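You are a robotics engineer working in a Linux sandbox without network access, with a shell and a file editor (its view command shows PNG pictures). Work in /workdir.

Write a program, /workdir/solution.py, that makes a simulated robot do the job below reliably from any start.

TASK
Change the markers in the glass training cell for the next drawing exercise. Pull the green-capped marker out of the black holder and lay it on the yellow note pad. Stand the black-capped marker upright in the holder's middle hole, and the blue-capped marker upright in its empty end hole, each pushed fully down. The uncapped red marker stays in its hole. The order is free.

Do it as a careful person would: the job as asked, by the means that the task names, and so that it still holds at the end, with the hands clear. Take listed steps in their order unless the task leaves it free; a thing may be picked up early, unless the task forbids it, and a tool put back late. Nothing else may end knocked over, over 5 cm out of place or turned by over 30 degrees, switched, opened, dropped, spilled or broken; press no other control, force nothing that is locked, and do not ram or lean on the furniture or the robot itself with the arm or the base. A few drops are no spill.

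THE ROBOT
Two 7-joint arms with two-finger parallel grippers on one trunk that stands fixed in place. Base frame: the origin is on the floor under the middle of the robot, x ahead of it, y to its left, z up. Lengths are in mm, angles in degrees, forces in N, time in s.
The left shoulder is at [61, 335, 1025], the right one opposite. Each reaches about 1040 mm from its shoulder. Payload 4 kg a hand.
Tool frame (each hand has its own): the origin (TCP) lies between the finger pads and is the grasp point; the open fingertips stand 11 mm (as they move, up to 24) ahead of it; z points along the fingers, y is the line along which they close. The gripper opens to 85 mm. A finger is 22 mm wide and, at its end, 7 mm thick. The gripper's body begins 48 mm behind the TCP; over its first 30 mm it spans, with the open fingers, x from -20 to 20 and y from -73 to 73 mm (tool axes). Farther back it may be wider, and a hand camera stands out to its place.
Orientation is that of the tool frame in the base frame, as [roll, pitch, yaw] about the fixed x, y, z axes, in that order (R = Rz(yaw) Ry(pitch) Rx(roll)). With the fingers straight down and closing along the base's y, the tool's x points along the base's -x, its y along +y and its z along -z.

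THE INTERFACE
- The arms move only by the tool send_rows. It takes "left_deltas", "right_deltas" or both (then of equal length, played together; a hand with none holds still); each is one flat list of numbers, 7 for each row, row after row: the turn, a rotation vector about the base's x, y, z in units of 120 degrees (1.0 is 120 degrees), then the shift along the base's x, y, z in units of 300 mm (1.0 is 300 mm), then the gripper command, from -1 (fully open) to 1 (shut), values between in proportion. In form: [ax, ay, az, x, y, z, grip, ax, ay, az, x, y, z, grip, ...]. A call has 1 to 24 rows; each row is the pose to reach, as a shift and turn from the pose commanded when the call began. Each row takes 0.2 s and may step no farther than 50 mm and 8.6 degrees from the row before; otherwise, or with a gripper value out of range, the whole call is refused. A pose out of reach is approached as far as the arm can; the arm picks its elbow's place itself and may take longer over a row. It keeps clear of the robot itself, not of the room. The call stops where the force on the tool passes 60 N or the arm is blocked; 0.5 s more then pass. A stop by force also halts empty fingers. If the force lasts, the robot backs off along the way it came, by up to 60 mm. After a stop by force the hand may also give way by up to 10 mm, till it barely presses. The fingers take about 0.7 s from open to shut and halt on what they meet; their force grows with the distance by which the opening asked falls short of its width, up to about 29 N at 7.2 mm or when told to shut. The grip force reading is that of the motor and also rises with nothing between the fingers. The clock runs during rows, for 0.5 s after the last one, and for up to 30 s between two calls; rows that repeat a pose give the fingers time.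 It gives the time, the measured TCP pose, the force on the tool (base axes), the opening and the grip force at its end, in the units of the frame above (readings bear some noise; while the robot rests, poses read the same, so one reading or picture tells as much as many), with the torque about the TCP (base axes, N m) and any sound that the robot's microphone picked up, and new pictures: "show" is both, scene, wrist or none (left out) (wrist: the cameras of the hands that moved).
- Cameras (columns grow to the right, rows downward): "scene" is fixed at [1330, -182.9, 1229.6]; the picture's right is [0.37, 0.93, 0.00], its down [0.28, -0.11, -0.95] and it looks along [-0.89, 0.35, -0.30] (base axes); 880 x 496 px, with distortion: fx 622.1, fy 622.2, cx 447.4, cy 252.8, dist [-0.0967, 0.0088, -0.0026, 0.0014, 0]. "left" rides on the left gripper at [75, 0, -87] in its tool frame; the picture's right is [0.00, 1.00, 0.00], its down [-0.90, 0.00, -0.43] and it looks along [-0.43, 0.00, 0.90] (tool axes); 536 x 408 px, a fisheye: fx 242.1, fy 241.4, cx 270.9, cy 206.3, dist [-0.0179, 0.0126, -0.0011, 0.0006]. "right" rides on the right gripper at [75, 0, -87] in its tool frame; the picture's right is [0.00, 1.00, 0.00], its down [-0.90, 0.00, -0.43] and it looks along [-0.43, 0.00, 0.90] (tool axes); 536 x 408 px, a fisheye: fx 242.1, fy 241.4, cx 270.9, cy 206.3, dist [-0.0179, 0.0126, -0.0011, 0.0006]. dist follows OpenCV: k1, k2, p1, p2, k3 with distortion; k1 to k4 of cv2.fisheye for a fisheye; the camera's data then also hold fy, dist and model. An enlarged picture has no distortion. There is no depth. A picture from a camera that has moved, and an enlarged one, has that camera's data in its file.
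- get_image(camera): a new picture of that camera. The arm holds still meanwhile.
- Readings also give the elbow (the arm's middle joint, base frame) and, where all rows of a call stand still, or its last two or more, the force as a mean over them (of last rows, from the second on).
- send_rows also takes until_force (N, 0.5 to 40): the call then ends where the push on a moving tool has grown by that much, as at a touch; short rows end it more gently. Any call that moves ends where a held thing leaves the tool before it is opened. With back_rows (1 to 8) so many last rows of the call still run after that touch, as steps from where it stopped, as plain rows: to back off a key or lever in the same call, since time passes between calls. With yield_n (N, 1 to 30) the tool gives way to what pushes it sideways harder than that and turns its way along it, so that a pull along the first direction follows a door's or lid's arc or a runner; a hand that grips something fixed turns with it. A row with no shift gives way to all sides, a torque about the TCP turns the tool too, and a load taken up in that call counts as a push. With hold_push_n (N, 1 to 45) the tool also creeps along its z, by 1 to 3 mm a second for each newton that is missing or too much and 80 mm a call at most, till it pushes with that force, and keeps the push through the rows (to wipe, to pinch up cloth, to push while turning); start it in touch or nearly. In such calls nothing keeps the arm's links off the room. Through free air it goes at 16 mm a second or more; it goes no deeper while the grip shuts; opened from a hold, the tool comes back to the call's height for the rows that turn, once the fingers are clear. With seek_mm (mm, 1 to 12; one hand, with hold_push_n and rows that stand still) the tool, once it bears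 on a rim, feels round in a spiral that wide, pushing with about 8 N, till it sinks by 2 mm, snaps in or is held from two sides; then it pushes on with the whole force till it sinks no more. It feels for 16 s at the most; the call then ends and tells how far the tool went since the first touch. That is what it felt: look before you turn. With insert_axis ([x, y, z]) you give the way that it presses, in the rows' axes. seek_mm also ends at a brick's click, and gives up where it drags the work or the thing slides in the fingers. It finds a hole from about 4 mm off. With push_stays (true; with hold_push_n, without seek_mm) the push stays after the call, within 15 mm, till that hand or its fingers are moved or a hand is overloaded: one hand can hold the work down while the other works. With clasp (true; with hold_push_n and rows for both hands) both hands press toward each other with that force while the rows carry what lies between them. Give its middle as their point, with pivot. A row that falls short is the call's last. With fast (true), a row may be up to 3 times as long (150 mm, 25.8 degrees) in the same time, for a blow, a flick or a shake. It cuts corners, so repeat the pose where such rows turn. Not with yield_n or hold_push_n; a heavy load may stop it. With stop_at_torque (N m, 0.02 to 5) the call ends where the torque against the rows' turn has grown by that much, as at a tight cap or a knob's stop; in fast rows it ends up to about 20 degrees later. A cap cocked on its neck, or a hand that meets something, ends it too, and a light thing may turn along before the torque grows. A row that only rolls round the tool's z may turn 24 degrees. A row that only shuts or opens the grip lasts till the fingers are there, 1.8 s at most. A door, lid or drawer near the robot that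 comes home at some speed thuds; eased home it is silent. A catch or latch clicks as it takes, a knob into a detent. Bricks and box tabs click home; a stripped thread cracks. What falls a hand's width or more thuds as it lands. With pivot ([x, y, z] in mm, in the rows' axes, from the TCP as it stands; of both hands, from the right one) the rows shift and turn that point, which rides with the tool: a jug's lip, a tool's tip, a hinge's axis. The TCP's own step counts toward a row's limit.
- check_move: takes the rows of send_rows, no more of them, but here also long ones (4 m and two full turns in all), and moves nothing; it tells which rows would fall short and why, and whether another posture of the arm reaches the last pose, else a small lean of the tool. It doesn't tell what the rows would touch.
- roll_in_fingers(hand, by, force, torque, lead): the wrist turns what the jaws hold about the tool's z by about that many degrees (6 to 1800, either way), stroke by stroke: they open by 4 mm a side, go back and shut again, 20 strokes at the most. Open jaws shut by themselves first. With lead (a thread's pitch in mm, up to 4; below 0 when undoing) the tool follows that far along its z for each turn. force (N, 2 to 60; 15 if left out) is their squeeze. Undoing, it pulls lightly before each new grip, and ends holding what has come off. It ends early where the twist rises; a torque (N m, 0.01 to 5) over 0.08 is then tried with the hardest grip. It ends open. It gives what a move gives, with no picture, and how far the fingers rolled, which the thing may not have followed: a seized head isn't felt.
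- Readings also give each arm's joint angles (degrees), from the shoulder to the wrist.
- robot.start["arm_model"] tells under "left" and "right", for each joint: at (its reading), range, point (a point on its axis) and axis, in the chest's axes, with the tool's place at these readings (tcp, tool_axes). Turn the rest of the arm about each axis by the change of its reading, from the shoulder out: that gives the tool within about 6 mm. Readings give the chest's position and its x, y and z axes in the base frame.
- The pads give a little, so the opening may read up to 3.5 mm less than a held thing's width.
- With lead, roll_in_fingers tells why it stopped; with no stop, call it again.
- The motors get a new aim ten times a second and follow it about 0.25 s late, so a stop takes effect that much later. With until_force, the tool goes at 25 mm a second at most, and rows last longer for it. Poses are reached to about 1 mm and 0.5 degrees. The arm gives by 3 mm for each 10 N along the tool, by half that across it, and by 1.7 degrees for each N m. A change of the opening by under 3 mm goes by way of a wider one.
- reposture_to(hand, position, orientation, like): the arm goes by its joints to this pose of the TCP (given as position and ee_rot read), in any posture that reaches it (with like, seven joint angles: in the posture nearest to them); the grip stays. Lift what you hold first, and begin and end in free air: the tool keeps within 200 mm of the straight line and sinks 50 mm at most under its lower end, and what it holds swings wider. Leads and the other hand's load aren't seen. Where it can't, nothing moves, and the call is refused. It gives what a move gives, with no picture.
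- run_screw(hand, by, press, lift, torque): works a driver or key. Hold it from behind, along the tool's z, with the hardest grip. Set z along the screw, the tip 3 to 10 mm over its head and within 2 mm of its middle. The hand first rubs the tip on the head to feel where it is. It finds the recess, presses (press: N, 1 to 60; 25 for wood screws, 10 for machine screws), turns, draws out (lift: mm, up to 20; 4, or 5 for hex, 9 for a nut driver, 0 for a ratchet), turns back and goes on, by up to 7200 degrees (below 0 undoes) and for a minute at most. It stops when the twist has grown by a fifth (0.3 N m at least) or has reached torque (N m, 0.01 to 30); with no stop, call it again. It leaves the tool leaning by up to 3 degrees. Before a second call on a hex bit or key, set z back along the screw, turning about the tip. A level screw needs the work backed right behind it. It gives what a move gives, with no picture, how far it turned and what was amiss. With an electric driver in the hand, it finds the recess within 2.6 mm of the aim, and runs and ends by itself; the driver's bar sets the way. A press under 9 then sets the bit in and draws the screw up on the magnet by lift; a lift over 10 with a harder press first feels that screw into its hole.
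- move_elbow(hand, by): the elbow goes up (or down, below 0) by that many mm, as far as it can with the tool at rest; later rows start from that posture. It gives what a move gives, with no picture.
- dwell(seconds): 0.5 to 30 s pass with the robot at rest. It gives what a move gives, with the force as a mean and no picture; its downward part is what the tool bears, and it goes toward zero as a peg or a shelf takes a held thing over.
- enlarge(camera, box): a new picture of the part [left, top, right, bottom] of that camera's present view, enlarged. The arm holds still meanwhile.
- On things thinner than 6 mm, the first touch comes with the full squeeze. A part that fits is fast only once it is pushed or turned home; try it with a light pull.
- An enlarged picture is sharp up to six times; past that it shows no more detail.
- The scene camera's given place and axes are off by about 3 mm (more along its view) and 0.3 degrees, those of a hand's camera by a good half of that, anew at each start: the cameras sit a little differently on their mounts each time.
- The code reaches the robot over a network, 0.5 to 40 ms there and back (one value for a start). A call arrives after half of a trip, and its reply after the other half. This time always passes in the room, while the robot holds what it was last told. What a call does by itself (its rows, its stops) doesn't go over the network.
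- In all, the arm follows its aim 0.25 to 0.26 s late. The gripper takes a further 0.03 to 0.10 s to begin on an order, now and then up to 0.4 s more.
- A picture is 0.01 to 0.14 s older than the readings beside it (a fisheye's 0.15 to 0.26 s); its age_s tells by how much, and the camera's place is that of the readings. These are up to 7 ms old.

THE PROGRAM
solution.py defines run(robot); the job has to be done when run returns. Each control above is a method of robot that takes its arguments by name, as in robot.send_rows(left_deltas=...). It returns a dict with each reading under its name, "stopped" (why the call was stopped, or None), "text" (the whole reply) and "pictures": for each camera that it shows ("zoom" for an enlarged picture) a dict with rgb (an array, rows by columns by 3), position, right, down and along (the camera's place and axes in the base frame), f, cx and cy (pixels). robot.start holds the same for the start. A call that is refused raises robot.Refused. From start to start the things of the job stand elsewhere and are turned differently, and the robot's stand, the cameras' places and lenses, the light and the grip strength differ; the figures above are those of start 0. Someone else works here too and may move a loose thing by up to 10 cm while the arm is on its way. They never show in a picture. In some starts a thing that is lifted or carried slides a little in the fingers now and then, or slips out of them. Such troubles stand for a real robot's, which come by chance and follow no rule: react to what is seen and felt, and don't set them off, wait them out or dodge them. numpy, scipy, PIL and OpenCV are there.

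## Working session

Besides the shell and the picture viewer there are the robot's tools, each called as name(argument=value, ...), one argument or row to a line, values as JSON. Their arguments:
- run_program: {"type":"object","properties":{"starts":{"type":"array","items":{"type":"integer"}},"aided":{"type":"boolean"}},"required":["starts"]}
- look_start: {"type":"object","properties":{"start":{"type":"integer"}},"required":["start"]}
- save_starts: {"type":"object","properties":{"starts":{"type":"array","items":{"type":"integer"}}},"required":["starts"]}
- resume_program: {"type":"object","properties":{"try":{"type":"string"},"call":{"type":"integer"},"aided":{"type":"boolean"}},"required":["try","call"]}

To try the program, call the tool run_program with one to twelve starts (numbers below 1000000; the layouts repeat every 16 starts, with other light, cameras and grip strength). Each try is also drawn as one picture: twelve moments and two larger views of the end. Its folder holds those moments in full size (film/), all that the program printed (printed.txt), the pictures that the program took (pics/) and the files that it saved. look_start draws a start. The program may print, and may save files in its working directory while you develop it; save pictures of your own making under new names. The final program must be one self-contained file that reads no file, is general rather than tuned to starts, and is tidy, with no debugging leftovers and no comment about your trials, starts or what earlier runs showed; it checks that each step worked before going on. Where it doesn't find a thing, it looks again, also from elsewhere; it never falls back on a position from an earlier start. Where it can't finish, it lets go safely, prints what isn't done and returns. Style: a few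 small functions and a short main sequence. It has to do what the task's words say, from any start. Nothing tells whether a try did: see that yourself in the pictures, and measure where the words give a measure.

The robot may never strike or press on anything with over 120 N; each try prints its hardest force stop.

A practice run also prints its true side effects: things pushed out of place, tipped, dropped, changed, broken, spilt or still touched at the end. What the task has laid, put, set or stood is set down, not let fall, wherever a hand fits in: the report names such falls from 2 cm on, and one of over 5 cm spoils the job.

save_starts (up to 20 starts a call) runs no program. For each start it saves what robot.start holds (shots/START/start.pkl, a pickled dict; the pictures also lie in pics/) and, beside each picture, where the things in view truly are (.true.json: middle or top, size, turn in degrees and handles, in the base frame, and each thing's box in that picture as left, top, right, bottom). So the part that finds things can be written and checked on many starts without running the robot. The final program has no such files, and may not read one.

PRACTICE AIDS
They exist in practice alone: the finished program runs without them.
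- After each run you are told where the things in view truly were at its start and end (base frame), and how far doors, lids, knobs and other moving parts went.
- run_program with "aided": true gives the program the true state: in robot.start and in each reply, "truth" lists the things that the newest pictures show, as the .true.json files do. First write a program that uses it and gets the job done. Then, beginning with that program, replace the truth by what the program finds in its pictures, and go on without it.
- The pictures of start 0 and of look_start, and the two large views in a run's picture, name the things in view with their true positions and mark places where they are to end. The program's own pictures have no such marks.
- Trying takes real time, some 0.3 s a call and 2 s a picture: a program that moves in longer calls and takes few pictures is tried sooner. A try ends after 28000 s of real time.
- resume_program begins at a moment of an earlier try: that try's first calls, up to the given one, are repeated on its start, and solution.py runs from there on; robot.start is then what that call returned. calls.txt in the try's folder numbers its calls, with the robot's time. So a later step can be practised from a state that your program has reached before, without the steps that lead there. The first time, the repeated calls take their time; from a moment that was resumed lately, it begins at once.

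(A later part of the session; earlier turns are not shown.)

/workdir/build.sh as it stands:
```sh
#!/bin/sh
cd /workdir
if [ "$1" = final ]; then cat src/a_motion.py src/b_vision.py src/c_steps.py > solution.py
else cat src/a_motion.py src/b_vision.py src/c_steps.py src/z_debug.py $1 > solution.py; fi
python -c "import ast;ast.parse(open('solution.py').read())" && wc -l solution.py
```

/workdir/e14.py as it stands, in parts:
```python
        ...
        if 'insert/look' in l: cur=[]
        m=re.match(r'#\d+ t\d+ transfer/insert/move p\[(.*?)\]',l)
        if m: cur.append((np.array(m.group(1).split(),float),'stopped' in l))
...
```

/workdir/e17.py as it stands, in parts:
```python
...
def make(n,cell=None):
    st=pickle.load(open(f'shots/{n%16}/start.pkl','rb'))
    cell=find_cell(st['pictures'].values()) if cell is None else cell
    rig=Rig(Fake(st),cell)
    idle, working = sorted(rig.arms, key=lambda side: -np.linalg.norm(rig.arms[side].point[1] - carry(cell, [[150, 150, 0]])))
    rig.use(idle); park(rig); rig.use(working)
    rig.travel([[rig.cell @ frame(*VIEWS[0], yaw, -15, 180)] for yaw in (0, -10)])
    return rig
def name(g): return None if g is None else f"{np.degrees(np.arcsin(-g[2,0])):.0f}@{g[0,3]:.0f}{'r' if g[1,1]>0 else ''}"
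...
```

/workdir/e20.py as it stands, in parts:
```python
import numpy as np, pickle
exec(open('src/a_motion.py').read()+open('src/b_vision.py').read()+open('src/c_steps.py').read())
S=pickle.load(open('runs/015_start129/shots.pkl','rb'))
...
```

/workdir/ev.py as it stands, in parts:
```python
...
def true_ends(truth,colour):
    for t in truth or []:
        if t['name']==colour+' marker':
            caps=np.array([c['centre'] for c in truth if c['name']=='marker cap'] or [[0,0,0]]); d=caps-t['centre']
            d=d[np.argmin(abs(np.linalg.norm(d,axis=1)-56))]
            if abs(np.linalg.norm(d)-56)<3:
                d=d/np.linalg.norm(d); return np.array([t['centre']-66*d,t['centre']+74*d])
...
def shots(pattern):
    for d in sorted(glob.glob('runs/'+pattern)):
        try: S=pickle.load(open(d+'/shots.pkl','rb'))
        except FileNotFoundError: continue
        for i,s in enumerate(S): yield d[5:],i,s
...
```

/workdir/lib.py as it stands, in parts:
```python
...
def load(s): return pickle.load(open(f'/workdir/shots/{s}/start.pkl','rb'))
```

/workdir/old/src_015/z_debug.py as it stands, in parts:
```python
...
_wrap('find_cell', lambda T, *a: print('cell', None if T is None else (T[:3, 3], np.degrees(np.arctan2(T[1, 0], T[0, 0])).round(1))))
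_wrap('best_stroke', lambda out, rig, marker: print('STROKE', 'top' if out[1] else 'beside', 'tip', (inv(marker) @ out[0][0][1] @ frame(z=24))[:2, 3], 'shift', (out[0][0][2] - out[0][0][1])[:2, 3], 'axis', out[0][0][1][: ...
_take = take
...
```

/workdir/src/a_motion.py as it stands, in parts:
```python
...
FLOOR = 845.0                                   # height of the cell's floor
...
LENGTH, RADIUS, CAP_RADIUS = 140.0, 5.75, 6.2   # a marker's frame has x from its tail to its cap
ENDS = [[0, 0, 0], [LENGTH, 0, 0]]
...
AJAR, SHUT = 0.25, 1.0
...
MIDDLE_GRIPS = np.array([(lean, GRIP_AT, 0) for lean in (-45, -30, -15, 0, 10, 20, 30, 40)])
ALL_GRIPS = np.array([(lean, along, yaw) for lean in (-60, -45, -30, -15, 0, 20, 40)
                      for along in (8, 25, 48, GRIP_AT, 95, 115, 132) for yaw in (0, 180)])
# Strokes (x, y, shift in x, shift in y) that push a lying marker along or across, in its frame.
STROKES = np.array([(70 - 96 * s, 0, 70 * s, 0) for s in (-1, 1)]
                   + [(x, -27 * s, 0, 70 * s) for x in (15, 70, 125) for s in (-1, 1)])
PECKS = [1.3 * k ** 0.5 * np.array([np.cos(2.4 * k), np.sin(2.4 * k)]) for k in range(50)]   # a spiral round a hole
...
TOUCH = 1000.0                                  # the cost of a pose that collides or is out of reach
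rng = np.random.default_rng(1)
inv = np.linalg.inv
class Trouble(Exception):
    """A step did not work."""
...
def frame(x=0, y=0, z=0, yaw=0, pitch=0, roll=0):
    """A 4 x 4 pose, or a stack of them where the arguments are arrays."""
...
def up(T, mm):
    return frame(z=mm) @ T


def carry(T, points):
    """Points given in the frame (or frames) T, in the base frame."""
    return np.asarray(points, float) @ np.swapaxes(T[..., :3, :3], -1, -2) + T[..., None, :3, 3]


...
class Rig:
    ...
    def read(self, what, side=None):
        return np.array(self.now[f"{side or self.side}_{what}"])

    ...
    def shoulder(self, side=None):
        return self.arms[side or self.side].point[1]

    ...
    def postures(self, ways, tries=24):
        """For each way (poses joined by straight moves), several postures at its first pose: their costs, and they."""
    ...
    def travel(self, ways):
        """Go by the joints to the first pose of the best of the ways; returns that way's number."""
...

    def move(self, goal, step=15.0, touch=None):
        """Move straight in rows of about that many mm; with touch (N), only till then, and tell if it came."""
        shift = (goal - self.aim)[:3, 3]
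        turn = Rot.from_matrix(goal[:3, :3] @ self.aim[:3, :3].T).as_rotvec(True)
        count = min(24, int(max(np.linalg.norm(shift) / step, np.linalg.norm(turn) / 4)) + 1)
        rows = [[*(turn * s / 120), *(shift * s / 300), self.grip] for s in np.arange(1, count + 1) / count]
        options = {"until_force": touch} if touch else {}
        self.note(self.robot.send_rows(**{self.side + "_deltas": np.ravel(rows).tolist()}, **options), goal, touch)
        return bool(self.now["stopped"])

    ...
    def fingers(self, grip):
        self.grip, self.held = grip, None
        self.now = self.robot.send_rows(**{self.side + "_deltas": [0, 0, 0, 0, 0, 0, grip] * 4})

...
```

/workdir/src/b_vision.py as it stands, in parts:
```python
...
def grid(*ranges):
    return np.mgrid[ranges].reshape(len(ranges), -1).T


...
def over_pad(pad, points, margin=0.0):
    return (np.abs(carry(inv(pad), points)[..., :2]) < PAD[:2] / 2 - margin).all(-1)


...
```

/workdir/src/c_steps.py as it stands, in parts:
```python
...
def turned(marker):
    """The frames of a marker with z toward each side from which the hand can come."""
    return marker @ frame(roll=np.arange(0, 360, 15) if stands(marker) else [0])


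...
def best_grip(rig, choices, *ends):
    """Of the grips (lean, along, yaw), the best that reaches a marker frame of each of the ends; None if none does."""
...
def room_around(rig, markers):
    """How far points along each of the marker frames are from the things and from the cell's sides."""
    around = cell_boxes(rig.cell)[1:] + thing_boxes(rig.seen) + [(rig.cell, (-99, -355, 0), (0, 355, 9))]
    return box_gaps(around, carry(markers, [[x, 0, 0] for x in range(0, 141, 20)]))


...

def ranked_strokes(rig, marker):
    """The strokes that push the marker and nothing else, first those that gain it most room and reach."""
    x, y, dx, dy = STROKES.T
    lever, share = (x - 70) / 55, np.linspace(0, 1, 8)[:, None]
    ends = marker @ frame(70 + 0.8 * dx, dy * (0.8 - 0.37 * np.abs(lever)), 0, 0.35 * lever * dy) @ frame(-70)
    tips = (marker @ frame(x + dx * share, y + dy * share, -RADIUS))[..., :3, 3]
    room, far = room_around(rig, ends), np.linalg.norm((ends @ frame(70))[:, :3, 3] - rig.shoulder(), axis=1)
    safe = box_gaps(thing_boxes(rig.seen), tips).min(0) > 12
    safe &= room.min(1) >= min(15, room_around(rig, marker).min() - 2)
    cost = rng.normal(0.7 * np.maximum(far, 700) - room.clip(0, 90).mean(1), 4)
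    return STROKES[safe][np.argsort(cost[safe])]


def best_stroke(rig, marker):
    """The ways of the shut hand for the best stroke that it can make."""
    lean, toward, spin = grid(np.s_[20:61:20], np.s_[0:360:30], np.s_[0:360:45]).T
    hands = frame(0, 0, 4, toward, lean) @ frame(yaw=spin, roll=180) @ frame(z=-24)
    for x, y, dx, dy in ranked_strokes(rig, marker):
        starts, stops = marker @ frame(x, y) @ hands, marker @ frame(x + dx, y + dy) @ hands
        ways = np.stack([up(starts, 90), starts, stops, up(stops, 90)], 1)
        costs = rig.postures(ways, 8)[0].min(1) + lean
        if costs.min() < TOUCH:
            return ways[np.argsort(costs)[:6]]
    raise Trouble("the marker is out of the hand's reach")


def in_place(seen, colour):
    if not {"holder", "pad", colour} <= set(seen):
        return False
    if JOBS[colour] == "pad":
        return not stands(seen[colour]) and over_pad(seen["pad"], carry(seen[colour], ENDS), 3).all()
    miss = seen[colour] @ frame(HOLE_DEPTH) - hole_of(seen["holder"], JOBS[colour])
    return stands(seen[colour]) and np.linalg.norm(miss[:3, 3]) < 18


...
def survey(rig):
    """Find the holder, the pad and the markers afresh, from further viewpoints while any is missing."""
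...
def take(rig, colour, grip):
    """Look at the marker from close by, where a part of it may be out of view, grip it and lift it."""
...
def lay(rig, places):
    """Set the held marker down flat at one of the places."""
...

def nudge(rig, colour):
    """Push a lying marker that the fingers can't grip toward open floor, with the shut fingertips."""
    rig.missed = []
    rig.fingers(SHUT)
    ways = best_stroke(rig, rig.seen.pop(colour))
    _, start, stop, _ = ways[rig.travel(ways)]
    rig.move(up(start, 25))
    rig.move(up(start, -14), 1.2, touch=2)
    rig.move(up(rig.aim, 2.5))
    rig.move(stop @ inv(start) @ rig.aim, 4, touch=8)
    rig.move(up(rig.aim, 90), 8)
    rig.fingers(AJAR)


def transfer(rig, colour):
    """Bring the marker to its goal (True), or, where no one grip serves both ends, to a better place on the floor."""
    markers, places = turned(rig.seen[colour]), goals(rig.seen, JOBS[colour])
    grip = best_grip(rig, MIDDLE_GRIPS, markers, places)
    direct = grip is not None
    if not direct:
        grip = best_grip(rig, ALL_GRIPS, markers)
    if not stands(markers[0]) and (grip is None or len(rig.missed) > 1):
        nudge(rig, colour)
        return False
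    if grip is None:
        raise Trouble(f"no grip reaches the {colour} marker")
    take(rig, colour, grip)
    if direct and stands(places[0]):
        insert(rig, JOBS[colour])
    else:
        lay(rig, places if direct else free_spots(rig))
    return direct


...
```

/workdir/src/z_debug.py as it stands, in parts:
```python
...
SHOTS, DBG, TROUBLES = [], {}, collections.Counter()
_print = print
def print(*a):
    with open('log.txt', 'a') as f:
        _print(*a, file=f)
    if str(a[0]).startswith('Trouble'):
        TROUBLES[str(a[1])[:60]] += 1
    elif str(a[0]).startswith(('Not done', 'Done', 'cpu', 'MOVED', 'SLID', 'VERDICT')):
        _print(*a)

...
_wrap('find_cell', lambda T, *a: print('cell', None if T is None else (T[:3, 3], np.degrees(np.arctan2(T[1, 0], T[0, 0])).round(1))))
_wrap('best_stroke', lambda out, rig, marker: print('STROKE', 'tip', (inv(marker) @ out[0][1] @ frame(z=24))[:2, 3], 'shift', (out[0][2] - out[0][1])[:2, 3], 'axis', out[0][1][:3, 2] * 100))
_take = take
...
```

```bash
cd /workdir && cat > e23.py <<'E'
from e17 import *
import collections
def best_drag(rig, marker):
    roll, lean, spin, y = grid(np.s_[-30:31:15], np.s_[-45:46:15], np.s_[0:360:90], np.s_[-5:6:5]).T
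    hands = frame(roll=roll) @ frame(0, y, RADIUS, 0, lean) @ frame(yaw=spin, roll=180) @ frame(z=-24)
    signs = np.array([-1, 1]); ends = marker @ frame(80 * signs)
    room, far = room_around(rig, ends), np.linalg.norm((ends @ frame(70))[:, :3, 3] - rig.shoulder(), axis=1)
    cost = 0.7 * np.maximum(far, 700) - room.clip(0, 90).mean(1) + TOUCH*3 * (room.min(1) < min(15, room_around(rig, marker).min() - 6))
    for k in np.argsort(cost):
        if cost[k] > 3*TOUCH: break
        for x in (-20, 15, -50):
            starts = marker @ frame(70 + x * signs[k]) @ hands; stops = marker @ frame(70 + (x + 90) * signs[k]) @ hands
            ways = np.stack([up(starts, 90), starts, stops, up(stops, 90)], 1)
            costs = rig.postures(ways, 6)[0].min(1) + 3 * np.abs(roll)
            if costs.min() < TOUCH: return signs[k], roll[costs.argmin()]
    raise Trouble('x')
r=np.random.default_rng(int(sys.argv[1])); res=collections.Counter()
for run in sys.argv[2:]:
    n=int(run.split('start')[1])
    S=pickle.load(open(f'runs/{run}/shots.pkl','rb'))
    s=[s for s in S if len(s['seen'])==6][0]
    rig=make(n,s['cell']); base={k:v for k,v in s['seen'].items() if k not in ('black','green')}; H=base['holder']
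    cases=[('side',H@frame(x,-36-g,RADIUS,a)@frame(-70)) for x,g,a in ((-40,0,0),(-10,0,180),(15,0,0),(35,0,180),(10,14,5),(0,28,180))]
    cases+=[('end',H@frame(-72-g,y,RADIUS,a)@frame(-70)) for y,g,a in ((-20,0,90),(-45,0,-90),(-20,20,-90))]
    cases+=[('wall',rig.cell@frame(x,y,RADIUS,a)@frame(-70)) for x,y,a in ((80,301,0),(80,275,180),(8,200,90),(8,60,-90),(318,120,90),(270,215,30),(305,235,90))]
    for tag,m0 in cases:
      out=[]
      for mode in ('drag','push'):
        m=m0; log=[]
        for k in range(4):
            rig.seen=dict(base,black=m); rig.grip=AJAR
            g=best_grip(rig,ALL_GRIPS,turned(m))
            if g is not None: log.append(name(g)); break
            rig.seen.pop('black'); rig.grip=SHUT
            try:
                if mode=='drag':
                    sg,ro=best_drag(rig,m); m=m@frame(55*sg); log.append(f'd{sg}/{ro}')
                else:
                    w=best_stroke(rig,m)[0]
                    a,b=(inv(m)@w[1]@frame(z=24))[:2,3],(inv(m)@w[2]@frame(z=24))[:2,3]; dx,dy=b-a; l=(a[0]-70)/55
                    m=m@frame(70+.8*dx,dy*(.8-.37*abs(l)),0,.35*l*dy)@frame(-70); log.append(f'{a.round()}')
            except Trouble: log.append('STUCK'); break
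        out.append(' '.join(log))
        if len(log)==1 and log[0]!='STUCK': break
      print(n,tag,(inv(rig.cell)@m0@frame(70))[:2,3].round(),' | '.join(out),flush=True)
E
(OMP_NUM_THREADS=1 timeout 570 python e23.py 1 016_start128 > o1.txt 2>&1 &  OMP_NUM_THREADS=1 timeout 570 python e23.py 2 016_start129 > o2.txt 2>&1; wait); cat o1.txt o2.txt
```

```text
128 side [178. 224.] -0@8
128 side [208. 224.] d1/-15 -0@115 | STUCK
128 side [233. 224.] d-1/15 -0@8 | STUCK
128 side [253. 224.] d1/-15 20@132 | STUCK
128 side [228. 210.] d-1/0 -0@8 | [166.   0.] -0@8
128 side [218. 196.] -60@132r
128 end [146. 239.] -0@8
128 end [146. 214.] -0@95
128 end [126. 239.] 20@115
128 wall [ 80. 301.] d1/30 STUCK | STUCK
128 wall [ 80. 275.] d1/-15 d-1/-15 d1/-15 d-1/-15 | [125. -27.] 20@95
128 wall [  8. 200.] -30@72
128 wall [ 8. 60.] 20@72
128 wall [318. 120.] d1/-30 d-1/-30 d1/-30 d-1/-30 | [-26.  -0.] STUCK
128 wall [270. 215.] -30@8
128 wall [305. 235.] d-1/-30 d-1/-30 d1/-30 d-1/-30 | STUCK
129 side [173. 217.] -0@8
129 side [203. 218.] d1/-15 20@95 | STUCK
129 side [228. 219.] d-1/15 -0@8 | STUCK
129 side [248. 220.] d1/-15 20@132 | STUCK
129 side [224. 205.] d-1/0 -0@8 | [166.  -0.] -0@8
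129 side [214. 191.] -60@132r
129 end [141. 233.] -0@8
129 end [142. 208.] 20@95
129 end [121. 232.] 20@115
129 wall [ 80. 301.] d1/30 STUCK | [-26.   0.] [-26.   0.] STUCK
129 wall [ 80. 275.] d1/-15 d-1/-15 d1/-15 d-1/-15 | [125. -27.] 20@95
129 wall [  8. 200.] -30@72
129 wall [ 8. 60.] 20@72
129 wall [318. 120.] d1/-30 d-1/-30 d1/-30 d-1/-30 | [-26.   0.] STUCK
129 wall [270. 215.] d-1/15 -15@8 | [15. 27.] -30@48
129 wall [305. 235.] d-1/-30 d-1/-30 d1/-30 d-1/-30 | STUCK
```

```bash
cd /workdir && cp -r src old/src_019 && python - <<'E'
def sub(f,a,b):
    s=open(f).read(); assert s.count(a)==1,(f,a,s.count(a)); open(f,'w').write(s.replace(a,b))
A,B,C,Z='src/a_motion.py','src/b_vision.py','src/c_steps.py','src/z_debug.py'
sub(A,'''# Strokes (x, y, shift in x, shift in y) that push a lying marker along or across, in its frame.
STROKES = np.array([(70 - 96 * s, 0, 70 * s, 0) for s in (-1, 1)]
''','''# Strokes (x, y, shift in x, shift in y) in a lying marker's frame: along on top of it, or across from beside it.
STROKES = np.array([(70 + x * s, 0, 90 * s, 0) for x in (-50, -20, 15) for s in (-1, 1)]
''')
sub(A,'def move(self, goal, step=15.0, touch=None):','def move(self, goal, step=15.0, touch=None, **options):')
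sub(A,'''        options = {"until_force": touch} if touch else {}
''','''        if touch:
            options["until_force"] = touch
''')
s=open(C).read()
a=s.index('def ranked_strokes'); b=s.index('def in_place')
s=s[:a]+'''def ranked_strokes(rig, marker):
    """The strokes that keep off the pad and gain the marker most room and reach, the best first."""
    x, y, dx, dy = STROKES.T
    lever, share = (x - 70) / 55, np.linspace(0, 1, 8)[:, None]
    ends = marker @ frame(70 + 0.8 * dx, dy * (0.8 - 0.37 * np.abs(lever)), 0, 0.35 * lever * dy) @ frame(-70)
    tips = (marker @ frame(x + dx * share, y + dy * share))[..., :3, 3]
    room, far = room_around(rig, ends), np.linalg.norm((ends @ frame(70))[:, :3, 3] - rig.shoulder(), axis=1)
    safe = ~over_pad(rig.seen["pad"], tips, -15).any(0) & (room.min(1) > min(15, room_around(rig, marker).min() - 6))
    cost = rng.normal(0.7 * np.maximum(far, 700) - room.clip(0, 90).mean(1), 4)
    return STROKES[safe][np.argsort(cost[safe])]


def best_stroke(rig, marker):
    """Ways of the shut hand, an edge of its tip square to the marker, for the best stroke; and if that is on top."""
    roll, lean, spin, aside = grid(np.s_[-30:31:15], np.s_[-45:46:15], np.s_[0:360:90], np.s_[-5:6:5]).T
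    hands = frame(roll=roll) @ frame(0, aside, RADIUS, 0, lean) @ frame(yaw=spin, roll=180) @ frame(z=-24)
    for x, y, dx, dy in ranked_strokes(rig, marker):
        starts, stops = marker @ frame(x, y) @ hands, marker @ frame(x + dx, y + dy) @ hands
        ways = np.stack([up(starts, 90), starts, stops, up(stops, 90)], 1)
        costs = rig.postures(ways, 6)[0].min(1) + 3 * np.abs(roll) + 3 * np.abs(aside) + 20 * (spin % 180 == 0)
        if costs.min() < TOUCH:
            return ways[np.argsort(costs)[:4]], y == 0
    raise Trouble("the marker is out of the hand's reach")


'''+s[b:]
a=s.index('def nudge'); b=s.index('def transfer')
s=s[:a]+'''def nudge(rig, colour):
    """Draw or push a lying marker that the fingers can't grip toward open floor, with the shut fingertips."""
    rig.missed = []
    rig.fingers(SHUT)
    ways, on_top = best_stroke(rig, rig.seen.pop(colour))
    _, start, stop, _ = ways[rig.travel(ways)]
    rig.move(up(start, 20))
    rig.move(up(start, -16), 1.5, touch=2)
    if on_top:
        rig.move(stop @ inv(start) @ rig.aim, 5, hold_push_n=4, insert_axis=[0, 0, -1])
    else:
        rig.move(up(rig.aim, 2.5))
        rig.move(stop @ inv(start) @ rig.aim, 4, touch=8)
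    rig.move(up(rig.aim, 90), 8)
    rig.fingers(AJAR)


'''+s[b:]
open(C,'w').write(s)
sub(Z,"""(inv(marker) @ out[0][1] @ frame(z=24))[:2, 3], 'shift', (out[0][2] - out[0][1])[:2, 3], 'axis', out[0][1][:3, 2] * 100))""",
"""(inv(marker) @ out[0][0][1] @ frame(z=24))[:2, 3], 'shift', (out[0][0][2] - out[0][0][1])[:2, 3], 'axis', out[0][0][1][:3, 2] * 100))""")
s=open('e23.py').read()
s=s.replace("for mode in ('drag','push')","for mode in ('push',)").replace("w=best_stroke(rig,m)[0]","w=best_stroke(rig,m)[0][0]").replace("m@frame(70+.8*dx","m@frame(70+.6*dx").replace("log.append(f'{a.round()}')","log.append(f'{a.round()}{dx:.0f}')")
open('e23.py','w').write(s)
E
(OMP_NUM_THREADS=1 timeout 570 python e23.py 1 016_start128 016_start138 > o1.txt 2>&1 &  OMP_NUM_THREADS=1 timeout 570 python e23.py 2 016_start119 > o2.txt 2>&1; wait); cat o1.txt o2.txt | grep '\] \[\|STUCK\|Error'
```

```text
128 side [208. 224.] [20.  6.]90 20@95
128 side [233. 224.] [120.  -6.]-90 -15@8
128 side [253. 224.] [20.  3.]90 20@132
128 side [228. 210.] [120.  -1.]-90 -0@8
128 wall [ 80. 301.] [20. -7.]90 STUCK
128 wall [ 80. 275.] [ 15. -20.]0 -0@48r
128 wall [318. 120.] [20.  3.]90 [55.  3.]-90 [20.  3.]90 [55.  3.]-90
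128 wall [305. 235.] [55.  7.]-90 [55.  3.]-90 [50.  7.]90 [90.  7.]-90
138 side [204. 222.] [50.  6.]90 20@95
138 side [229. 223.] [55. -6.]-90 -0@8
138 side [249. 224.] [ 15. -26.]0 -0@25
138 side [224. 209.] [90. -5.]-90 -0@8
138 wall [ 80. 301.] [20. -7.]90 STUCK
138 wall [ 80. 275.] [ 70. -24.]0 -0@72
138 wall [318. 120.] [90.  6.]-90 [120.   6.]-90 [120.   6.]-90 [20.  6.]90
138 wall [305. 235.] [120.   5.]-90 [55.  5.]-90 [120.   5.]-90 [20.  5.]90
119 side [204. 212.] [20.  6.]90 20@95
119 side [229. 213.] [120.  -7.]-90 -0@8
119 side [249. 214.] [50.  6.]90 20@132
119 side [224. 199.] [90. -5.]-90 -0@8
119 wall [ 80. 301.] [20. -7.]90 STUCK
119 wall [ 80. 275.] [125. -20.]0 40@72
119 wall [318. 120.] [85.  7.]90 [55.  3.]-90 [50.  3.]90 [120.   7.]-90
119 wall [270. 215.] [90. -7.]-90 -15@8
119 wall [305. 235.] [55.  3.]-90 [90.  3.]-90 [20.  3.]90 [90.  3.]-90
```

```bash
cd /workdir && cat > e24.py <<'E'
from ev import *
import cv2
img=np.full((900,1400,3),255,np.uint8)
def px(p): return (int(700-2*p[1]),int(800-2*p[0]))
cv2.rectangle(img,px((0,308)),px((328,-308)),(0,0,0),1); cv2.rectangle(img,px((155,285)),px((287,225)),(0,0,0),2)
n=0
for f in sorted(glob.glob('runs/01[1-57]_start*/shots.pkl')):
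    last={}
    for s in pickle.load(open(f,'rb')):
        if 'survey' not in s['tag'] or not s['truth']: continue
        d=[t for t in s['truth'] if t['name']=='black marker holder']
        if not d: continue
        H=frame(*d[0]['centre'][:2],FLOOR,d[0]['yaw']+179.6); C=last.setdefault('C',H@frame(-221,-255))
        for c,col in (('green',(0,160,0)),('black',(60,60,60)),('blue',(255,0,0))):
            e=true_ends(s['truth'],c)
            if e is None or e[:,2].max()>900: continue
            e=carry(inv(C),e)
            if c in last and np.abs(last[c]-e).max()<15: continue
            last[c]=e; n+=1
            cv2.line(img,px(e[0]),px(e[1]),col,1,cv2.LINE_AA)
print(n); cv2.imwrite('pics/a.png',img)
E
python e24.py
```

```text
382
```

View /workdir/pics/a.png

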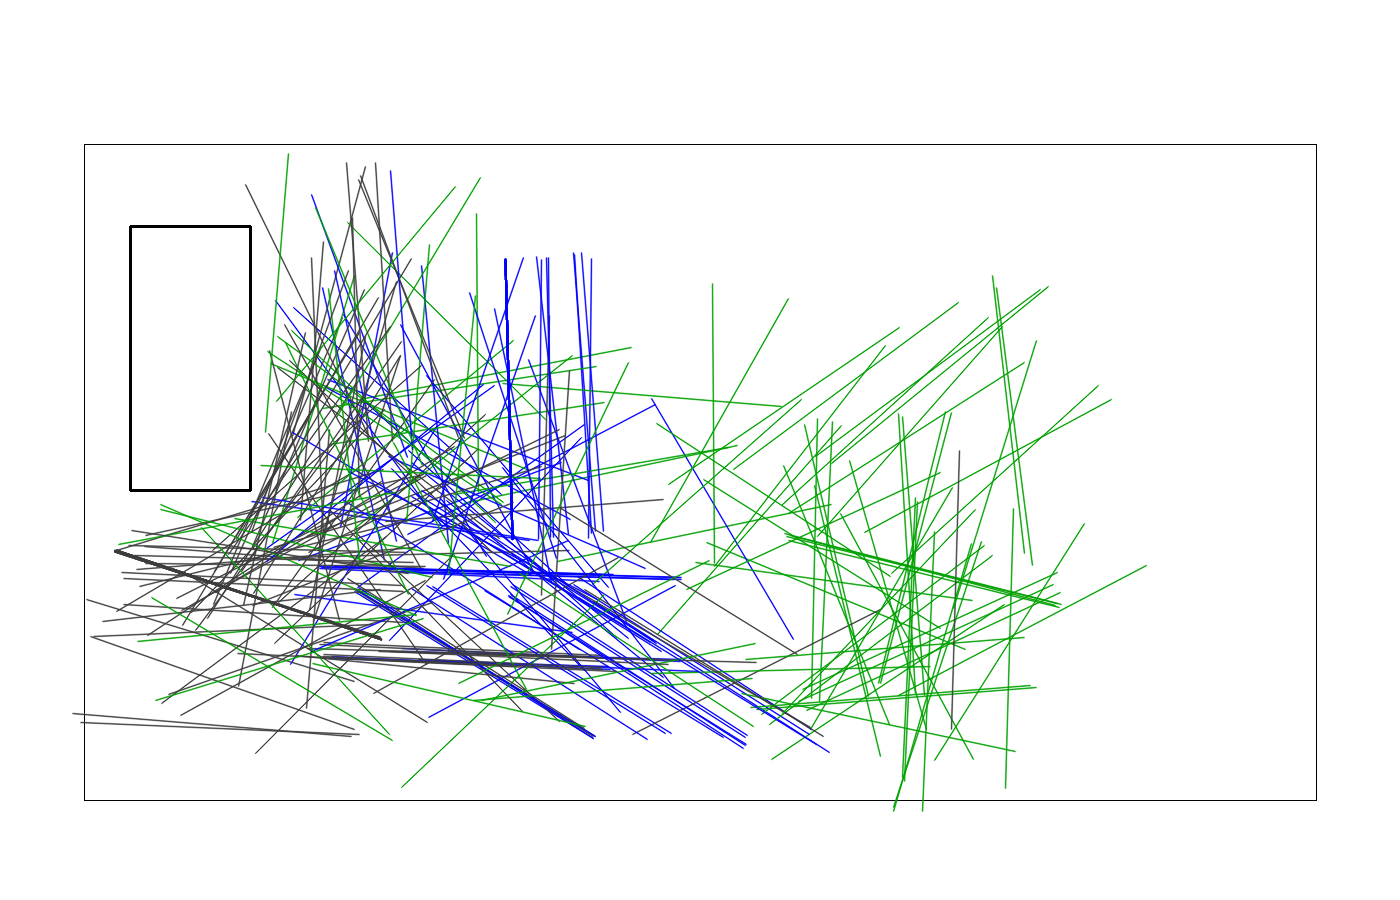

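```bash
cd /workdir && cat > src/v_side.py <<'E'


# ================================================================ practice harness: put markers against the holder's side
_transfer, _ranked = transfer, ranked_strokes


def transfer(rig, colour):
    global ranked_strokes
    luck = DBG.setdefault('luck', np.random.default_rng(int(rig.robot.start['pictures']['scene']['rgb'].sum())))
    if colour in DBG.setdefault('spoilt', []) or colour == 'green':
        return _transfer(rig, colour)
    x = luck.uniform(-10, 35)
    places = rig.seen['holder'] @ frame(x, -100, RADIUS, [0, 180]) @ frame(-70)
    places = places[luck.permutation(2)]
    for place in places:
        grip = best_grip(rig, MIDDLE_GRIPS, turned(rig.seen[colour]), place[None])
        if grip is not None:
            break
    take(rig, colour, grip)
    lay(rig, place[None])
    DBG['spoilt'].append(colour)
    survey(rig)
    local = inv(rig.seen['holder']) @ rig.seen[colour] @ frame(70)
    s, gap = np.sign(local[0, 0]), -30 - RADIUS - local[1, 3]
    ranked_strokes = lambda rig, marker: np.array([(70, -27 * s, 0, s * (gap + 27 - k)) for k in (14, 17, 20, 24, 28)])
    try:
        nudge(rig, colour)
    finally:
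        ranked_strokes = _ranked
    survey(rig)
    _print('SIDE', colour, carry(inv(rig.seen['holder']) @ rig.seen[colour], ENDS)[:, :2].ravel() if colour in rig.seen else None)
    return False
E
./build.sh src/v_side.py
```

```text
926 solution.py
```

run_program(
  starts=[128,129,138,130],
  aided=true,
)

```text
start 128: the program ran to its end; ended at 1069 s after 568 calls; force stops 0; side effects: none; picture: runs/023_start128/film.png
truly, at the start (base frame, mm): green marker middle [739.0, 281.0, 943.0], turned 180.0 degrees; note pad middle [695.0, -80.0, 850.0], turned 108.0 degrees; black marker middle [672.0, 255.0, 851.0], turned 159.0 degrees; black marker holder second hole top [778.0, 281.0, 877.0], turned -179.0 degrees; blue marker middle [766.0, 122.0, 851.0], turned -90.0 degrees; black marker holder third hole top [739.0, 281.0, 877.0], turned -179.0 degrees; cell door middle [251.0, 401.0, 1227.0], turned to 105.0 degrees (shut 0.0, open 110.0); marker cap middle [655.0, 202.0, 852.0], turned 159.0 degrees
truly, at the end (base frame, mm): green marker middle [699.0, -76.0, 859.0], turned -85.0 degrees; note pad middle [695.0, -80.0, 850.0], turned 108.0 degrees; black marker middle [789.0, 291.0, 943.0], turned 69.0 degrees; black marker holder second hole top [794.0, 284.0, 877.0], turned -178.0 degrees; blue marker middle [756.0, 284.0, 943.0], turned -11.0 degrees; black marker holder third hole top [755.0, 283.0, 877.0], turned -178.0 degrees; cell door middle [251.0, 401.0, 1227.0], turned to 105.0 degrees (shut 0.0, open 110.0)
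truly, parts that move: cell door turns from 0 (shut) to 110 (open) degrees: 105 at the start, 105 to 105 on the way, 105 at the end; toy car wheel turns from 0 (shut) to 360 (open) degrees: 0 at the start, 0 to 0 on the way, 0 at the end; toy car wheel turns from 0 (shut) to 360 (open) degrees: 0 at the start, 0 to 0 on the way, 0 at the end; toy car wheel turns from 0 (shut) to 360 (open) degrees: 0 at the start, 0 to 0 on the way, 0 at the end; controller main switch turns from 0 (shut) to 90 (open) degrees: 90 at the start, 90 to 90 on the way, 90 at the end; toy car wheel turns from 0 (shut) to 360 (open) degrees: 0 at the start, 0 to 0 on the way, 0 at the end
SIDE black [-64.7 -44.2  75.3 -41. ]
SIDE blue [-77.5 -34.2  62.5 -33.8]
MOVED black marker [779. 289. 943.] [789. 294. 943.] #463-464
MOVED black marker holder [789. 289. 876.] [798. 293. 876.] #463-464
MOVED red marker [816. 288. 943.] [832. 293. 943.] #463-464
MOVED blue marker [714. 256. 851.] [713. 246. 851.] #479-480
MOVED black marker holder [798. 293. 876.] [798. 282. 876.] #479-480
MOVED red marker [832. 293. 943.] [824. 281. 943.] #479-480
Done.
VERDICT tilt black 9.7 blue 0.0 green-pad [4. 4. 9.]
cpu 153 {'it found no way there; nothing moved': 5, 'the arm fell short: None': 5, 'the fingers did not get hold of the blue marker': 1}

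start 129: the program ran to its end; ended at 1093 s after 590 calls; force stops 0; side effects: none; picture: runs/023_start129/film.png
truly, at the start (base frame, mm): green marker middle [689.0, 331.0, 943.0], turned 180.0 degrees; note pad middle [637.0, -30.0, 850.0], turned 137.0 degrees; black marker middle [622.0, 305.0, 851.0], turned 159.0 degrees; black marker holder second hole top [728.0, 332.0, 877.0], turned -179.0 degrees; blue marker middle [716.0, 172.0, 851.0], turned -90.0 degrees; black marker holder third hole top [689.0, 331.0, 877.0], turned -179.0 degrees; cell door middle [201.0, 451.0, 1227.0], turned to 105.0 degrees (shut 0.0, open 110.0); marker cap middle [605.0, 252.0, 852.0], turned 159.0 degrees; marker cap middle [689.0, 331.0, 999.0], turned 180.0 degrees
truly, at the end (base frame, mm): green marker middle [640.0, -32.0, 859.0], turned -74.0 degrees; note pad middle [637.0, -30.0, 850.0], turned 137.0 degrees; black marker middle [598.0, 283.0, 851.0], turned 146.0 degrees; black marker holder second hole top [728.0, 332.0, 877.0], turned -179.0 degrees; blue marker middle [688.0, 331.0, 943.0], turned -34.0 degrees; black marker holder third hole top [689.0, 331.0, 877.0], turned -179.0 degrees; cell door middle [201.0, 451.0, 1227.0], turned to 105.0 degrees (shut 0.0, open 110.0)
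truly, parts that move: cell door turns from 0 (shut) to 110 (open) degrees: 105 at the start, 105 to 105 on the way, 105 at the end; toy car wheel turns from 0 (shut) to 360 (open) degrees: 0 at the start, 0 to 0 on the way, 0 at the end; toy car wheel turns from 0 (shut) to 360 (open) degrees: 0 at the start, 0 to 0 on the way, 0 at the end; toy car wheel turns from 0 (shut) to 360 (open) degrees: 0 at the start, 0 to 0 on the way, 0 at the end; controller main switch turns from 0 (shut) to 90 (open) degrees: 90 at the start, 90 to 90 on the way, 90 at the end
SIDE blue [-82.4 -39.5  57.5 -33.5]
Not done: the black marker.
VERDICT tilt black 89.0 blue 0.0 green-pad [ 3. -2.  9.]
cpu 151 {'it found no way there; nothing moved': 12}

start 138: the program ran to its end; ended at 703 s after 367 calls; force stops 0; side effects: none; picture: runs/023_start138/film.png
truly, at the start (base frame, mm): green marker middle [686.0, -288.0, 943.0], turned 135.0 degrees; note pad middle [427.0, -479.0, 850.0], turned 73.0 degrees; black marker middle [621.0, -259.0, 851.0], turned 114.0 degrees; black marker holder second hole top [714.0, -315.0, 877.0], turned 136.0 degrees; blue marker middle [593.0, -420.0, 851.0], turned -135.0 degrees; black marker holder third hole top [686.0, -288.0, 877.0], turned 136.0 degrees; cell door middle [426.0, 141.0, 1227.0], turned to 105.0 degrees (shut 0.0, open 110.0); peg middle [563.0, -738.0, 863.0], turned 135.0 degrees; peg middle [599.0, -690.0, 863.0], turned 135.0 degrees; marker cap middle [571.0, -285.0, 852.0], turned 114.0 degrees; marker cap middle [634.0, -458.0, 852.0], turned -135.0 degrees; marker cap middle [686.0, -288.0, 999.0], turned 135.0 degrees; peg middle [647.0, -726.0, 863.0], turned 135.0 degrees; peg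 board middle [629.0, -750.0, 852.0], turned 143.0 degrees
truly, at the end (base frame, mm): green marker middle [427.0, -481.0, 859.0], turned 89.0 degrees; note pad middle [427.0, -479.0, 850.0], turned 73.0 degrees; black marker middle [726.0, -312.0, 943.0], turned -49.0 degrees; black marker holder second hole top [725.0, -313.0, 877.0], turned 134.0 degrees; blue marker middle [698.0, -283.0, 943.0], turned 158.0 degrees; black marker holder third hole top [698.0, -286.0, 877.0], turned 134.0 degrees; cell door middle [426.0, 141.0, 1227.0], turned to 105.0 degrees (shut 0.0, open 110.0)
truly, parts that move: cell door turns from 0 (shut) to 110 (open) degrees: 105 at the start, 105 to 105 on the way, 105 at the end; toy car wheel turns from 0 (shut) to 360 (open) degrees: 0 at the start, 0 to 0 on the way, 0 at the end; toy car wheel turns from 0 (shut) to 360 (open) degrees: 0 at the start, 0 to 0 on the way, 0 at the end; toy car wheel turns from 0 (shut) to 360 (open) degrees: 0 at the start, 0 to 0 on the way, 0 at the end
SIDE black [-61.4 -42.   78.3 -31.9]
SIDE blue [ 87.  -42.7 -52.6 -32.5]
Done.
VERDICT tilt black 1.0 blue 0.0 green-pad [ 0. -2.  9.]
cpu 104 {'the arm fell short: None': 1}

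start 130: the program ran to its end; ended at 838 s after 436 calls; force stops 0; side effects: none; picture: runs/023_start130/film.png
truly, at the start (base frame, mm): green marker middle [689.0, 281.0, 943.0], turned -180.0 degrees; note pad middle [709.0, -132.0, 848.0], turned 129.0 degrees; black marker middle [622.0, 256.0, 851.0], turned 159.0 degrees; black marker holder second hole top [728.0, 282.0, 877.0], turned -179.0 degrees; blue marker middle [716.0, 122.0, 851.0], turned -90.0 degrees; black marker holder third hole top [689.0, 281.0, 877.0], turned -179.0 degrees; cell door middle [201.0, 401.0, 1227.0], turned to 105.0 degrees (shut 0.0, open 110.0); marker cap middle [605.0, 202.0, 852.0], turned 159.0 degrees; marker cap middle [689.0, 281.0, 999.0], turned -180.0 degrees
truly, at the end (base frame, mm): green marker middle [718.0, -128.0, 857.0], turned -82.0 degrees; note pad middle [709.0, -132.0, 848.0], turned 129.0 degrees; black marker middle [727.0, 281.0, 943.0], turned -94.0 degrees; black marker holder second hole top [728.0, 282.0, 877.0], turned -179.0 degrees; blue marker middle [689.0, 280.0, 943.0], turned -135.0 degrees; black marker holder third hole top [689.0, 281.0, 877.0], turned -179.0 degrees; cell door middle [201.0, 401.0, 1227.0], turned to 105.0 degrees (shut 0.0, open 110.0); cell door handle middle [-65.0, 518.0, 1170.0], turned to 0.0 degrees (shut 0.0, open 90.0)
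truly, parts that move: cell door turns from 0 (shut) to 110 (open) degrees: 105 at the start, 105 to 105 on the way, 105 at the end; toy car wheel turns from 0 (shut) to 360 (open) degrees: 0 at the start, 0 to 0 on the way, 0 at the end; toy car wheel turns from 0 (shut) to 360 (open) degrees: 0 at the start, 0 to 0 on the way, 0 at the end; toy car wheel turns from 0 (shut) to 360 (open) degrees: 0 at the start, 0 to 0 on the way, 0 at the end; controller main switch turns from 0 (shut) to 90 (open) degrees: 90 at the start, 90 to 90 on the way, 90 at the end; toy car wheel turns from 0 (shut) to 360 (open) degrees: 0 at the start, 0 to 0 on the way, 0 at the end; cell door handle turns from 0 (shut) to 90 (open) degrees: 0 at the start, 0 to 0 on the way, 0 at the end
SIDE black [ -46.3 -104.3   93.6 -101.9]
SIDE blue [-56.6 -46.2  82.6 -31.1]
Done.
VERDICT tilt black 0.0 blue 0.0 green-pad [9. 4. 9.]
cpu 119 {'it found no way there; nothing moved': 4}
```

```bash
cd /workdir && grep -n -B5 'found no way' runs/023_start129/log.txt | grep -v -e 'lying' -e 'score' -e SHOT | cut -c1-170 | head -40; echo ======; grep -n -B3 -A1 -e 'Trouble' -e 'MOVED' runs/023_start128/log.txt | grep -v -e 'lying' -e 'score' -e SHOT | sed 's/transfer\///g' | cut -c1-150 | head -90
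```

```text
68-#59 t118 transfer/take/take/move p[618.7 299.7 872.9] F[0.  0.6 0.1] w32.1    
69-#60 t120 transfer/take/take/fingers p[618.7 299.7 872.9] F[ 0.3 -0.1  0.3] w10.5    
70-#61 t122 transfer/take/take/move p[617.7 300.4 963.3] F[ 0.5  0.5 -0.3] w10.5  inhand [-1.  -0.6  0.7 -1.   0.9  0.7]  
71-#62 t124 transfer/lay/travel p[642.2 273.3 963.5] F[0.3 0.2 0.8] w10.5 q[31 34 10 88 41 53 69] inhand [-0.9 -0.1 -1.8 -1.   0.6  1.7]  
72-#63 t125 transfer/lay/travel p[667.4 251.  962.9] F[-0.2 -0.4 -0.3] w10.5 q[ 34  31  15 102  63  31  57] inhand [-1.  -0.5 -1.4 -1.   0.2  1.2]  
73:Trouble: it found no way there; nothing moved
--
103-#89 t175 transfer/take/take/move p[593.8 280.3 872.8] F[-0.3 -0.4 -0.2] w32.1    
104-#90 t176 transfer/take/take/fingers p[593.8 280.3 872.8] F[-1.   0.1 -0.1] w10.5    
105-#91 t178 transfer/take/take/move p[593.8 281.  962.3] F[0.2 0.5 0.6] w10.5  inhand [-0.  -0.   1.  -0.   0.3  0.5]  
106-#92 t181 transfer/lay/travel p[638.6 259.4 973.1] F[-0.2 -0.7  0.4] w10.5 q[34 30 14 94 41 43 85] inhand [-0.3  0.3 -1.6 -0.3 -0.5  0.9]  
107-#93 t183 transfer/lay/travel p[676.9 242.5 979.7] F[ 0.3  0.8 -0.3] w10.5 q[ 40  29  25 106  67  18  72] inhand [-0.   1.   0.1 -0.  -0.5  1.3]  
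108:Trouble: it found no way there; nothing moved
--
140-#121 t237 transfer/take/take/move p[594.3 278.6 873.1] F[-0.2  0.5 -0.6] w31.9    
141-#122 t239 transfer/take/take/fingers p[594.3 278.6 873.1] F[ 0.8 -0.1  0.1] w10.5    
142-#123 t241 transfer/take/take/move p[594.1 278.3 963.6] F[ 0.4  0.2 -0.6] w10.5  inhand [ 0.4  1.3 -0.5  0.4 -1.3  1.5]  
143-#124 t243 transfer/lay/travel p[634.9 252.7 963. ] F[ 0.  -0.3  0. ] w10.5 q[32 31 12 91 37 47 79] inhand [ 0.5  2.  -0.4  0.4 -1.3  1.5]  
144-#125 t245 transfer/lay/travel p[672.2 233.6 963.4] F[-1.9 -0.3 -0.2] w10.5 q[ 37  31  18 103  64  26  59] inhand [ 0.4 -0.1  1.1  0.4 -0.5  0.2]  
145:Trouble: it found no way there; nothing moved
--
177-#153 t299 transfer/take/take/move p[593.8 277.8 872.8] F[ 1.1 -0.3  0.8] w32.2    
178-#154 t300 transfer/take/take/fingers p[593.9 277.8 872.8] F[-0.6 -0.2 -0.4] w10.6    
179-#155 t302 transfer/take/take/move p[594.2 278.  962.3] F[-0.1  0.1  1.3] w10.6  inhand [-1.   1.1 -0.5 -1.1 -1.   2.2]  
180-#156 t304 transfer/lay/travel p[638.9 258.9 962.6] F[-0.5 -0.5  0.6] w10.6 q[36 31 19 94 34 42 78] inhand [-0.8  0.1 -0.8 -0.9 -0.2  1.9]  
181-#157 t306 transfer/lay/travel p[676.8 243.4 962. ] F[-1.  -0.4  0.1] w9.6 q[ 46  33  34 105  56  16  61] inhand [-0.6 -0.4 -0.6 -0.6  0.1  1.2]  
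182:Trouble: it found no way there; nothing moved
--
214-#185 t359 transfer/take/take/move p[593.  240.3 873.1] F[ 0.6 -0.1  0.2] w32.1    
215-#186 t360 transfer/take/take/fingers p[593.2 240.6 873. ] F[0.1 0.7 1. ] w10.2    
216-#187 t362 transfer/take/take/move p[591.9 240.7 962.2] F[0.5 0.7 0.4] w10.2  inhand [ 0.7  1.3 -1.2  0.7 -0.5  1.1]  
217-#188 t365 transfer/lay/travel p[621.2 232.9 962.4] F[-0.4 -0.5  0. ] w10.2 q[41 33 18 93 39 48 78] inhand [ 0.7 -0.3  0.3  0.7 -0.4  0.5]  
218-#189 t367 transfer/lay/travel p[649.9 228.6 962.4] F[-0.5  1.   0. ] w10.2 q[ 46  31  26 107  67  26  59] inhand [ 0.6  0.8 -0.4  0.6 -1.6  0.8]  
219:Trouble: it found no way there; nothing moved
--
252-#218 t422 transfer/take/take/fingers p[593.2 277.2 872.9] F[-0.3  0.   0. ] w10.1    
253-#219 t424 transfer/take/take/move p[594.9 278.1 962.4] F[0.9 0.1 0.4] w10.1  inhand [-0.7 -0.9 -0.4 -0.7  0.   1.9]  
254-#220 t426 transfer/lay/travel p[615.8 256.4 962.4] F[ 0.   0.1 -0.6] w10.1 q[35 36  9 87 42 60 84] inhand [-0.7 -0.5 -0.  -0.7 -0.3  1. ]  
255-#221 t428 transfer/lay/travel p[639.5 239.6 962.8] F[ 0.1 -1.1 -0.1] w10.1 q[41 37 11 98 67 53 67] inhand [-1.1 -0.6 -2.3 -1.1  0.2  1.8]  
256-#222 t431 transfer/lay/travel p[668.  230.2 963.2] F[-0.4  0.3 -0.3] w10.1 q[ 35  27  21 111  99  11  51] inhand [-1.7 -0.2 -0.3 -1.7 -0.3  1.2]  
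======
69-#60 t121 take/take/move p[672.  249.7 962.7] F[-0.9  1.  -0.1] w10.1  inhand [ 0.4  1.6 -0.8  0.3 -1.4  1.6]  
70-#61 t123 lay/travel p[692.1 224.4 974.4] F[0.2 0.8 0.2] w10.1 q[37 43 14 74 41 59 73] inhand [ 0.1  1.  -1.   0.1 -1.3  1.5]  
71-#62 t124 lay/travel p[714.3 202.8 981.4] F[ 0.1 -0.4  0.2] w10.1 q[43 38 22 92 63 35 60] inhand [-0.5  0.6  0.5 -0.5 -0.5  1.1]  
72:Trouble: it found no way there; nothing moved
73-#63 t127 let_go/move p[ 714.6  202.8 1037.2] F[-0.6 -0.1 -1. ] w10.1  inhand [ 0.   0.2 -1.2 -0.  -0.6  1.7]  
--
105-#91 t179 take/take/move p[639.9 181.5 963.5] F[-0.7 -0.2  0. ] w10.5  inhand [-0.3 -1.  -1.5 -0.4  0.6  0.8]  
106-#92 t182 lay/travel p[681.7 155.1 963.5] F[-0.3 -0.3 -0.9] w10.5 q[44 43 16 78 43 54 82] inhand [ 0.2 -0.6 -0.1  0.2  1.1  1.2]  
107-#93 t184 lay/travel p[720.  139.2 963. ] F[ 0.2  0.6 -0.2] w10.5 q[50 40 29 96 74 20 68] inhand [-0.2 -0.9 -0.5 -0.2  0.4  1.4]  
108:Trouble: it found no way there; nothing moved
109-#94 t187 let_go/move p[ 720.3  139.1 1018.1] F[-0.4 -0.8  0. ] w10.5  inhand [-0.7 -0.8 -1.  -0.7  0.4  0.9]  
--
142-#123 t244 take/take/move p[640.9 222.9 962.1] F[-0.2  0.3  0.5] w10.0  inhand [ 0.  -0.4 -0.1 -0.   0.3  2.2]  
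143-#124 t247 lay/travel p[684.1 201.2 965.3] F[-0.2  0.   1.2] w10.0 q[39 39 15 82 42 50 91] inhand [-0.7 -0.9  0.1 -0.8  0.6  2.5]  
144-#125 t249 lay/travel p[721.5 184.8 966.8] F[ 0.2 -0.9 -0.6] w10.0 q[45 40 24 94 70 29 79] inhand [-0.2 -1.3  1.6 -0.2  1.4  1.6]  
145:Trouble: it found no way there; nothing moved
146-#126 t251 let_go/move p[ 721.1  184.9 1022.8] F[ 0.1  0.5 -0.9] w10.0  inhand [-0.5 -0.6  0.9 -0.5  1.   2.1]  
--
179-#155 t307 take/take/move p[642.6 222.  963.5] F[ 0.5  0.8 -0.4] w10.1  inhand [-0.9 -0.7  0.6 -0.9  0.4  0.6]  
180-#156 t309 lay/travel p[677.3 197.9 968.6] F[-1.8 -0.5 -0.5] w10.1 q[49 48 27 74 38 61 72] inhand [-0.6 -0.  -1.1 -0.7  0.9  1.5]  
181-#157 t311 lay/travel p[709.9 179.8 971.9] F[-0.1  0.4  0.1] w10.1 q[62 55 42 92 68 39 48] inhand [-1.3  0.7 -0.5 -1.3  0.1  1.3]  
182:Trouble: it found no way there; nothing moved
183-#158 t314 let_go/move p[ 709.2  180.4 1027.5] F[-0.1 -0.2  1.2] w10.1  inhand [-0.9 -0.6 -1.2 -0.9  0.6  1.5]  
--
218-#189 t374 lay/travel p[669.3 192.2 963.6] F[-1.  -0.1  0.2] w10.3 q[44 45 27 70 21 62 96] inhand [ 0.3 -0.8 -0.2  0.2  0.2  0.8]  
219-#190 t375 lay/travel p[696.7 169.9 962.4] F[-0.3 -0.2 -0.2] w10.3 q[55 51 34 76 39 54 86] inhand [-0.3 -0.7 -1.8 -0.4  0.   1.9]  
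220-#191 t377 lay/travel p[722.2 156.8 963. ] F[-1.1 -0.5  0.1] w10.3 q[57 49 36 91 67 33 70] inhand [-0.   0.3  0.9 -0.   0.3  0.8]  
221:Trouble: it found no way there; nothing moved
222-#192 t380 let_go/move p[ 722.5  157.  1018.4] F[ 0.3 -0.1  0.1] w10.3  inhand [ 0.3 -1.5  0.   0.3  0.7  0.8]  
--
334-#288 t558 nudge/move p[834.9 227.8 877.1] F[ 0.2 -1.   0. ] w0.0   stopped in row 15 (left hand): the force on the tool changed by as much as was 
335-#289 t562 nudge/move p[746.4 224.6 869.9] F[2.2 0.5 4.5] w0.0    
336-#290 t565 nudge/move p[745.  224.6 957.3] F[-0.3 -0.6 -0.5] w0.0    
337:Trouble: the arm fell short: None
338-#291 t567 let_go/fingers p[745.  224.6 957.3] F[ 0.9 -0.3 -0.9] w32.1    
--
495-#424 t811 nudge/move p[761.  234.5 879.2] F[-0.5 -0.7 -0.1] w0.1   stopped in row 13 (left hand): the force on the tool changed by as much as was 
496-#425 t815 nudge/move p[671.4 233.7 871.3] F[2.8 0.1 4.6] w0.1    
497-#426 t818 nudge/move p[670.7 233.2 958.6] F[ 0.5 -0.2  1.1] w0.1    
498:Trouble: the arm fell short: None
499-#427 t820 let_go/fingers p[670.7 233.1 958.7] F[ 0.3 -0.4  0.1] w31.9    
--
520-#444 t853 nudge/move p[807.6 224.6 877.9] F[-0.7  0.3  1.4] w0.0   stopped in row 14 (left hand): the force on the tool changed by as much as was 
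521-#445 t857 nudge/move p[719.1 235.5 871.8] F[ 1.8 -0.7  3.9] w0.0    
522-#446 t860 nudge/move p[717.6 236.2 959.3] F[-0.8 -0.1 -0.5] w0.0    
523:Trouble: the arm fell short: None
524-#447 t862 let_go/fingers p[717.6 236.2 959.3] F[ 0.4  0.  -0.4] w31.9    
--
542-#461 t887 nudge/travel p[684.5 229.2 995.9] F[-0.2  0.4 -0.6] w0.3 q[53 34 50 95 -5 25 -2]   
543-#462 t889 nudge/travel p[703.2 277.7 962.7] F[-0.9  0.5 -1. ] w0.3 q[ 54  42  55 105  -2   4  -2]   
544-#463 t891 nudge/move p[705.2 277.  922. ] F[-14.1  -0.6  44.5] w0.3    
545:Trouble: the arm fell short: None
546:MOVED black marker [779. 289. 943.] [789. 294. 943.] #463-464
547:MOVED black marker holder [789. 289. 876.] [798. 293. 876.] #463-464
548:MOVED red marker [816. 288. 943.] [832. 293. 943.] #463-464
549-#464 t893 let_go/fingers p[704.6 277.9 892.9] F[-0.3  0.1  0.5] w31.8    
550-#465 t895 let_go/move p[704.  278.2 948.4] F[0.2 0.6 0.6] w31.8    
551:Trouble: the arm fell short: None
552-#466 t896 let_go/fingers p[704.  278.2 948.1] F[0.  0.  0.1] w31.8    
--
567-#477 t915 take/take/travel p[721.3 256.5 962.6] F[0.2 0.4 0. ] w31.8 q[ 34  55  72  64 -58  77  28]   
570:MOVED blue marker [714. 256. 851.] [713. 246. 851.] #479-480
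571:MOVED black marker holder [798. 293. 876.] [798. 282. 876.] #479-480
572:MOVED red marker [832. 293. 943.] [824. 281. 943.] #479-480
573-#480 t918 take/take/move p[719.5 256.3 887.9] F[-1.7 -0.6 -1.2] w36.3    
574-#481 t919 take/take/move p[719.7 256.2 890.9] F[-2.8 -0.7  0.4] w33.9   stopped in row 1 (left hand): the force on the tool changed by as much as 
575-#482 t920 take/take/move p[720.6 257.4 892.2] F[-1.7 -0.4  0.2] w32.3    
576:Trouble: the fingers did not get hold of the blue marker
577-#483 t921 let_go/fingers p[720.6 257.1 892.3] F[-0.6 -0.9  0.1] w31.9    
```

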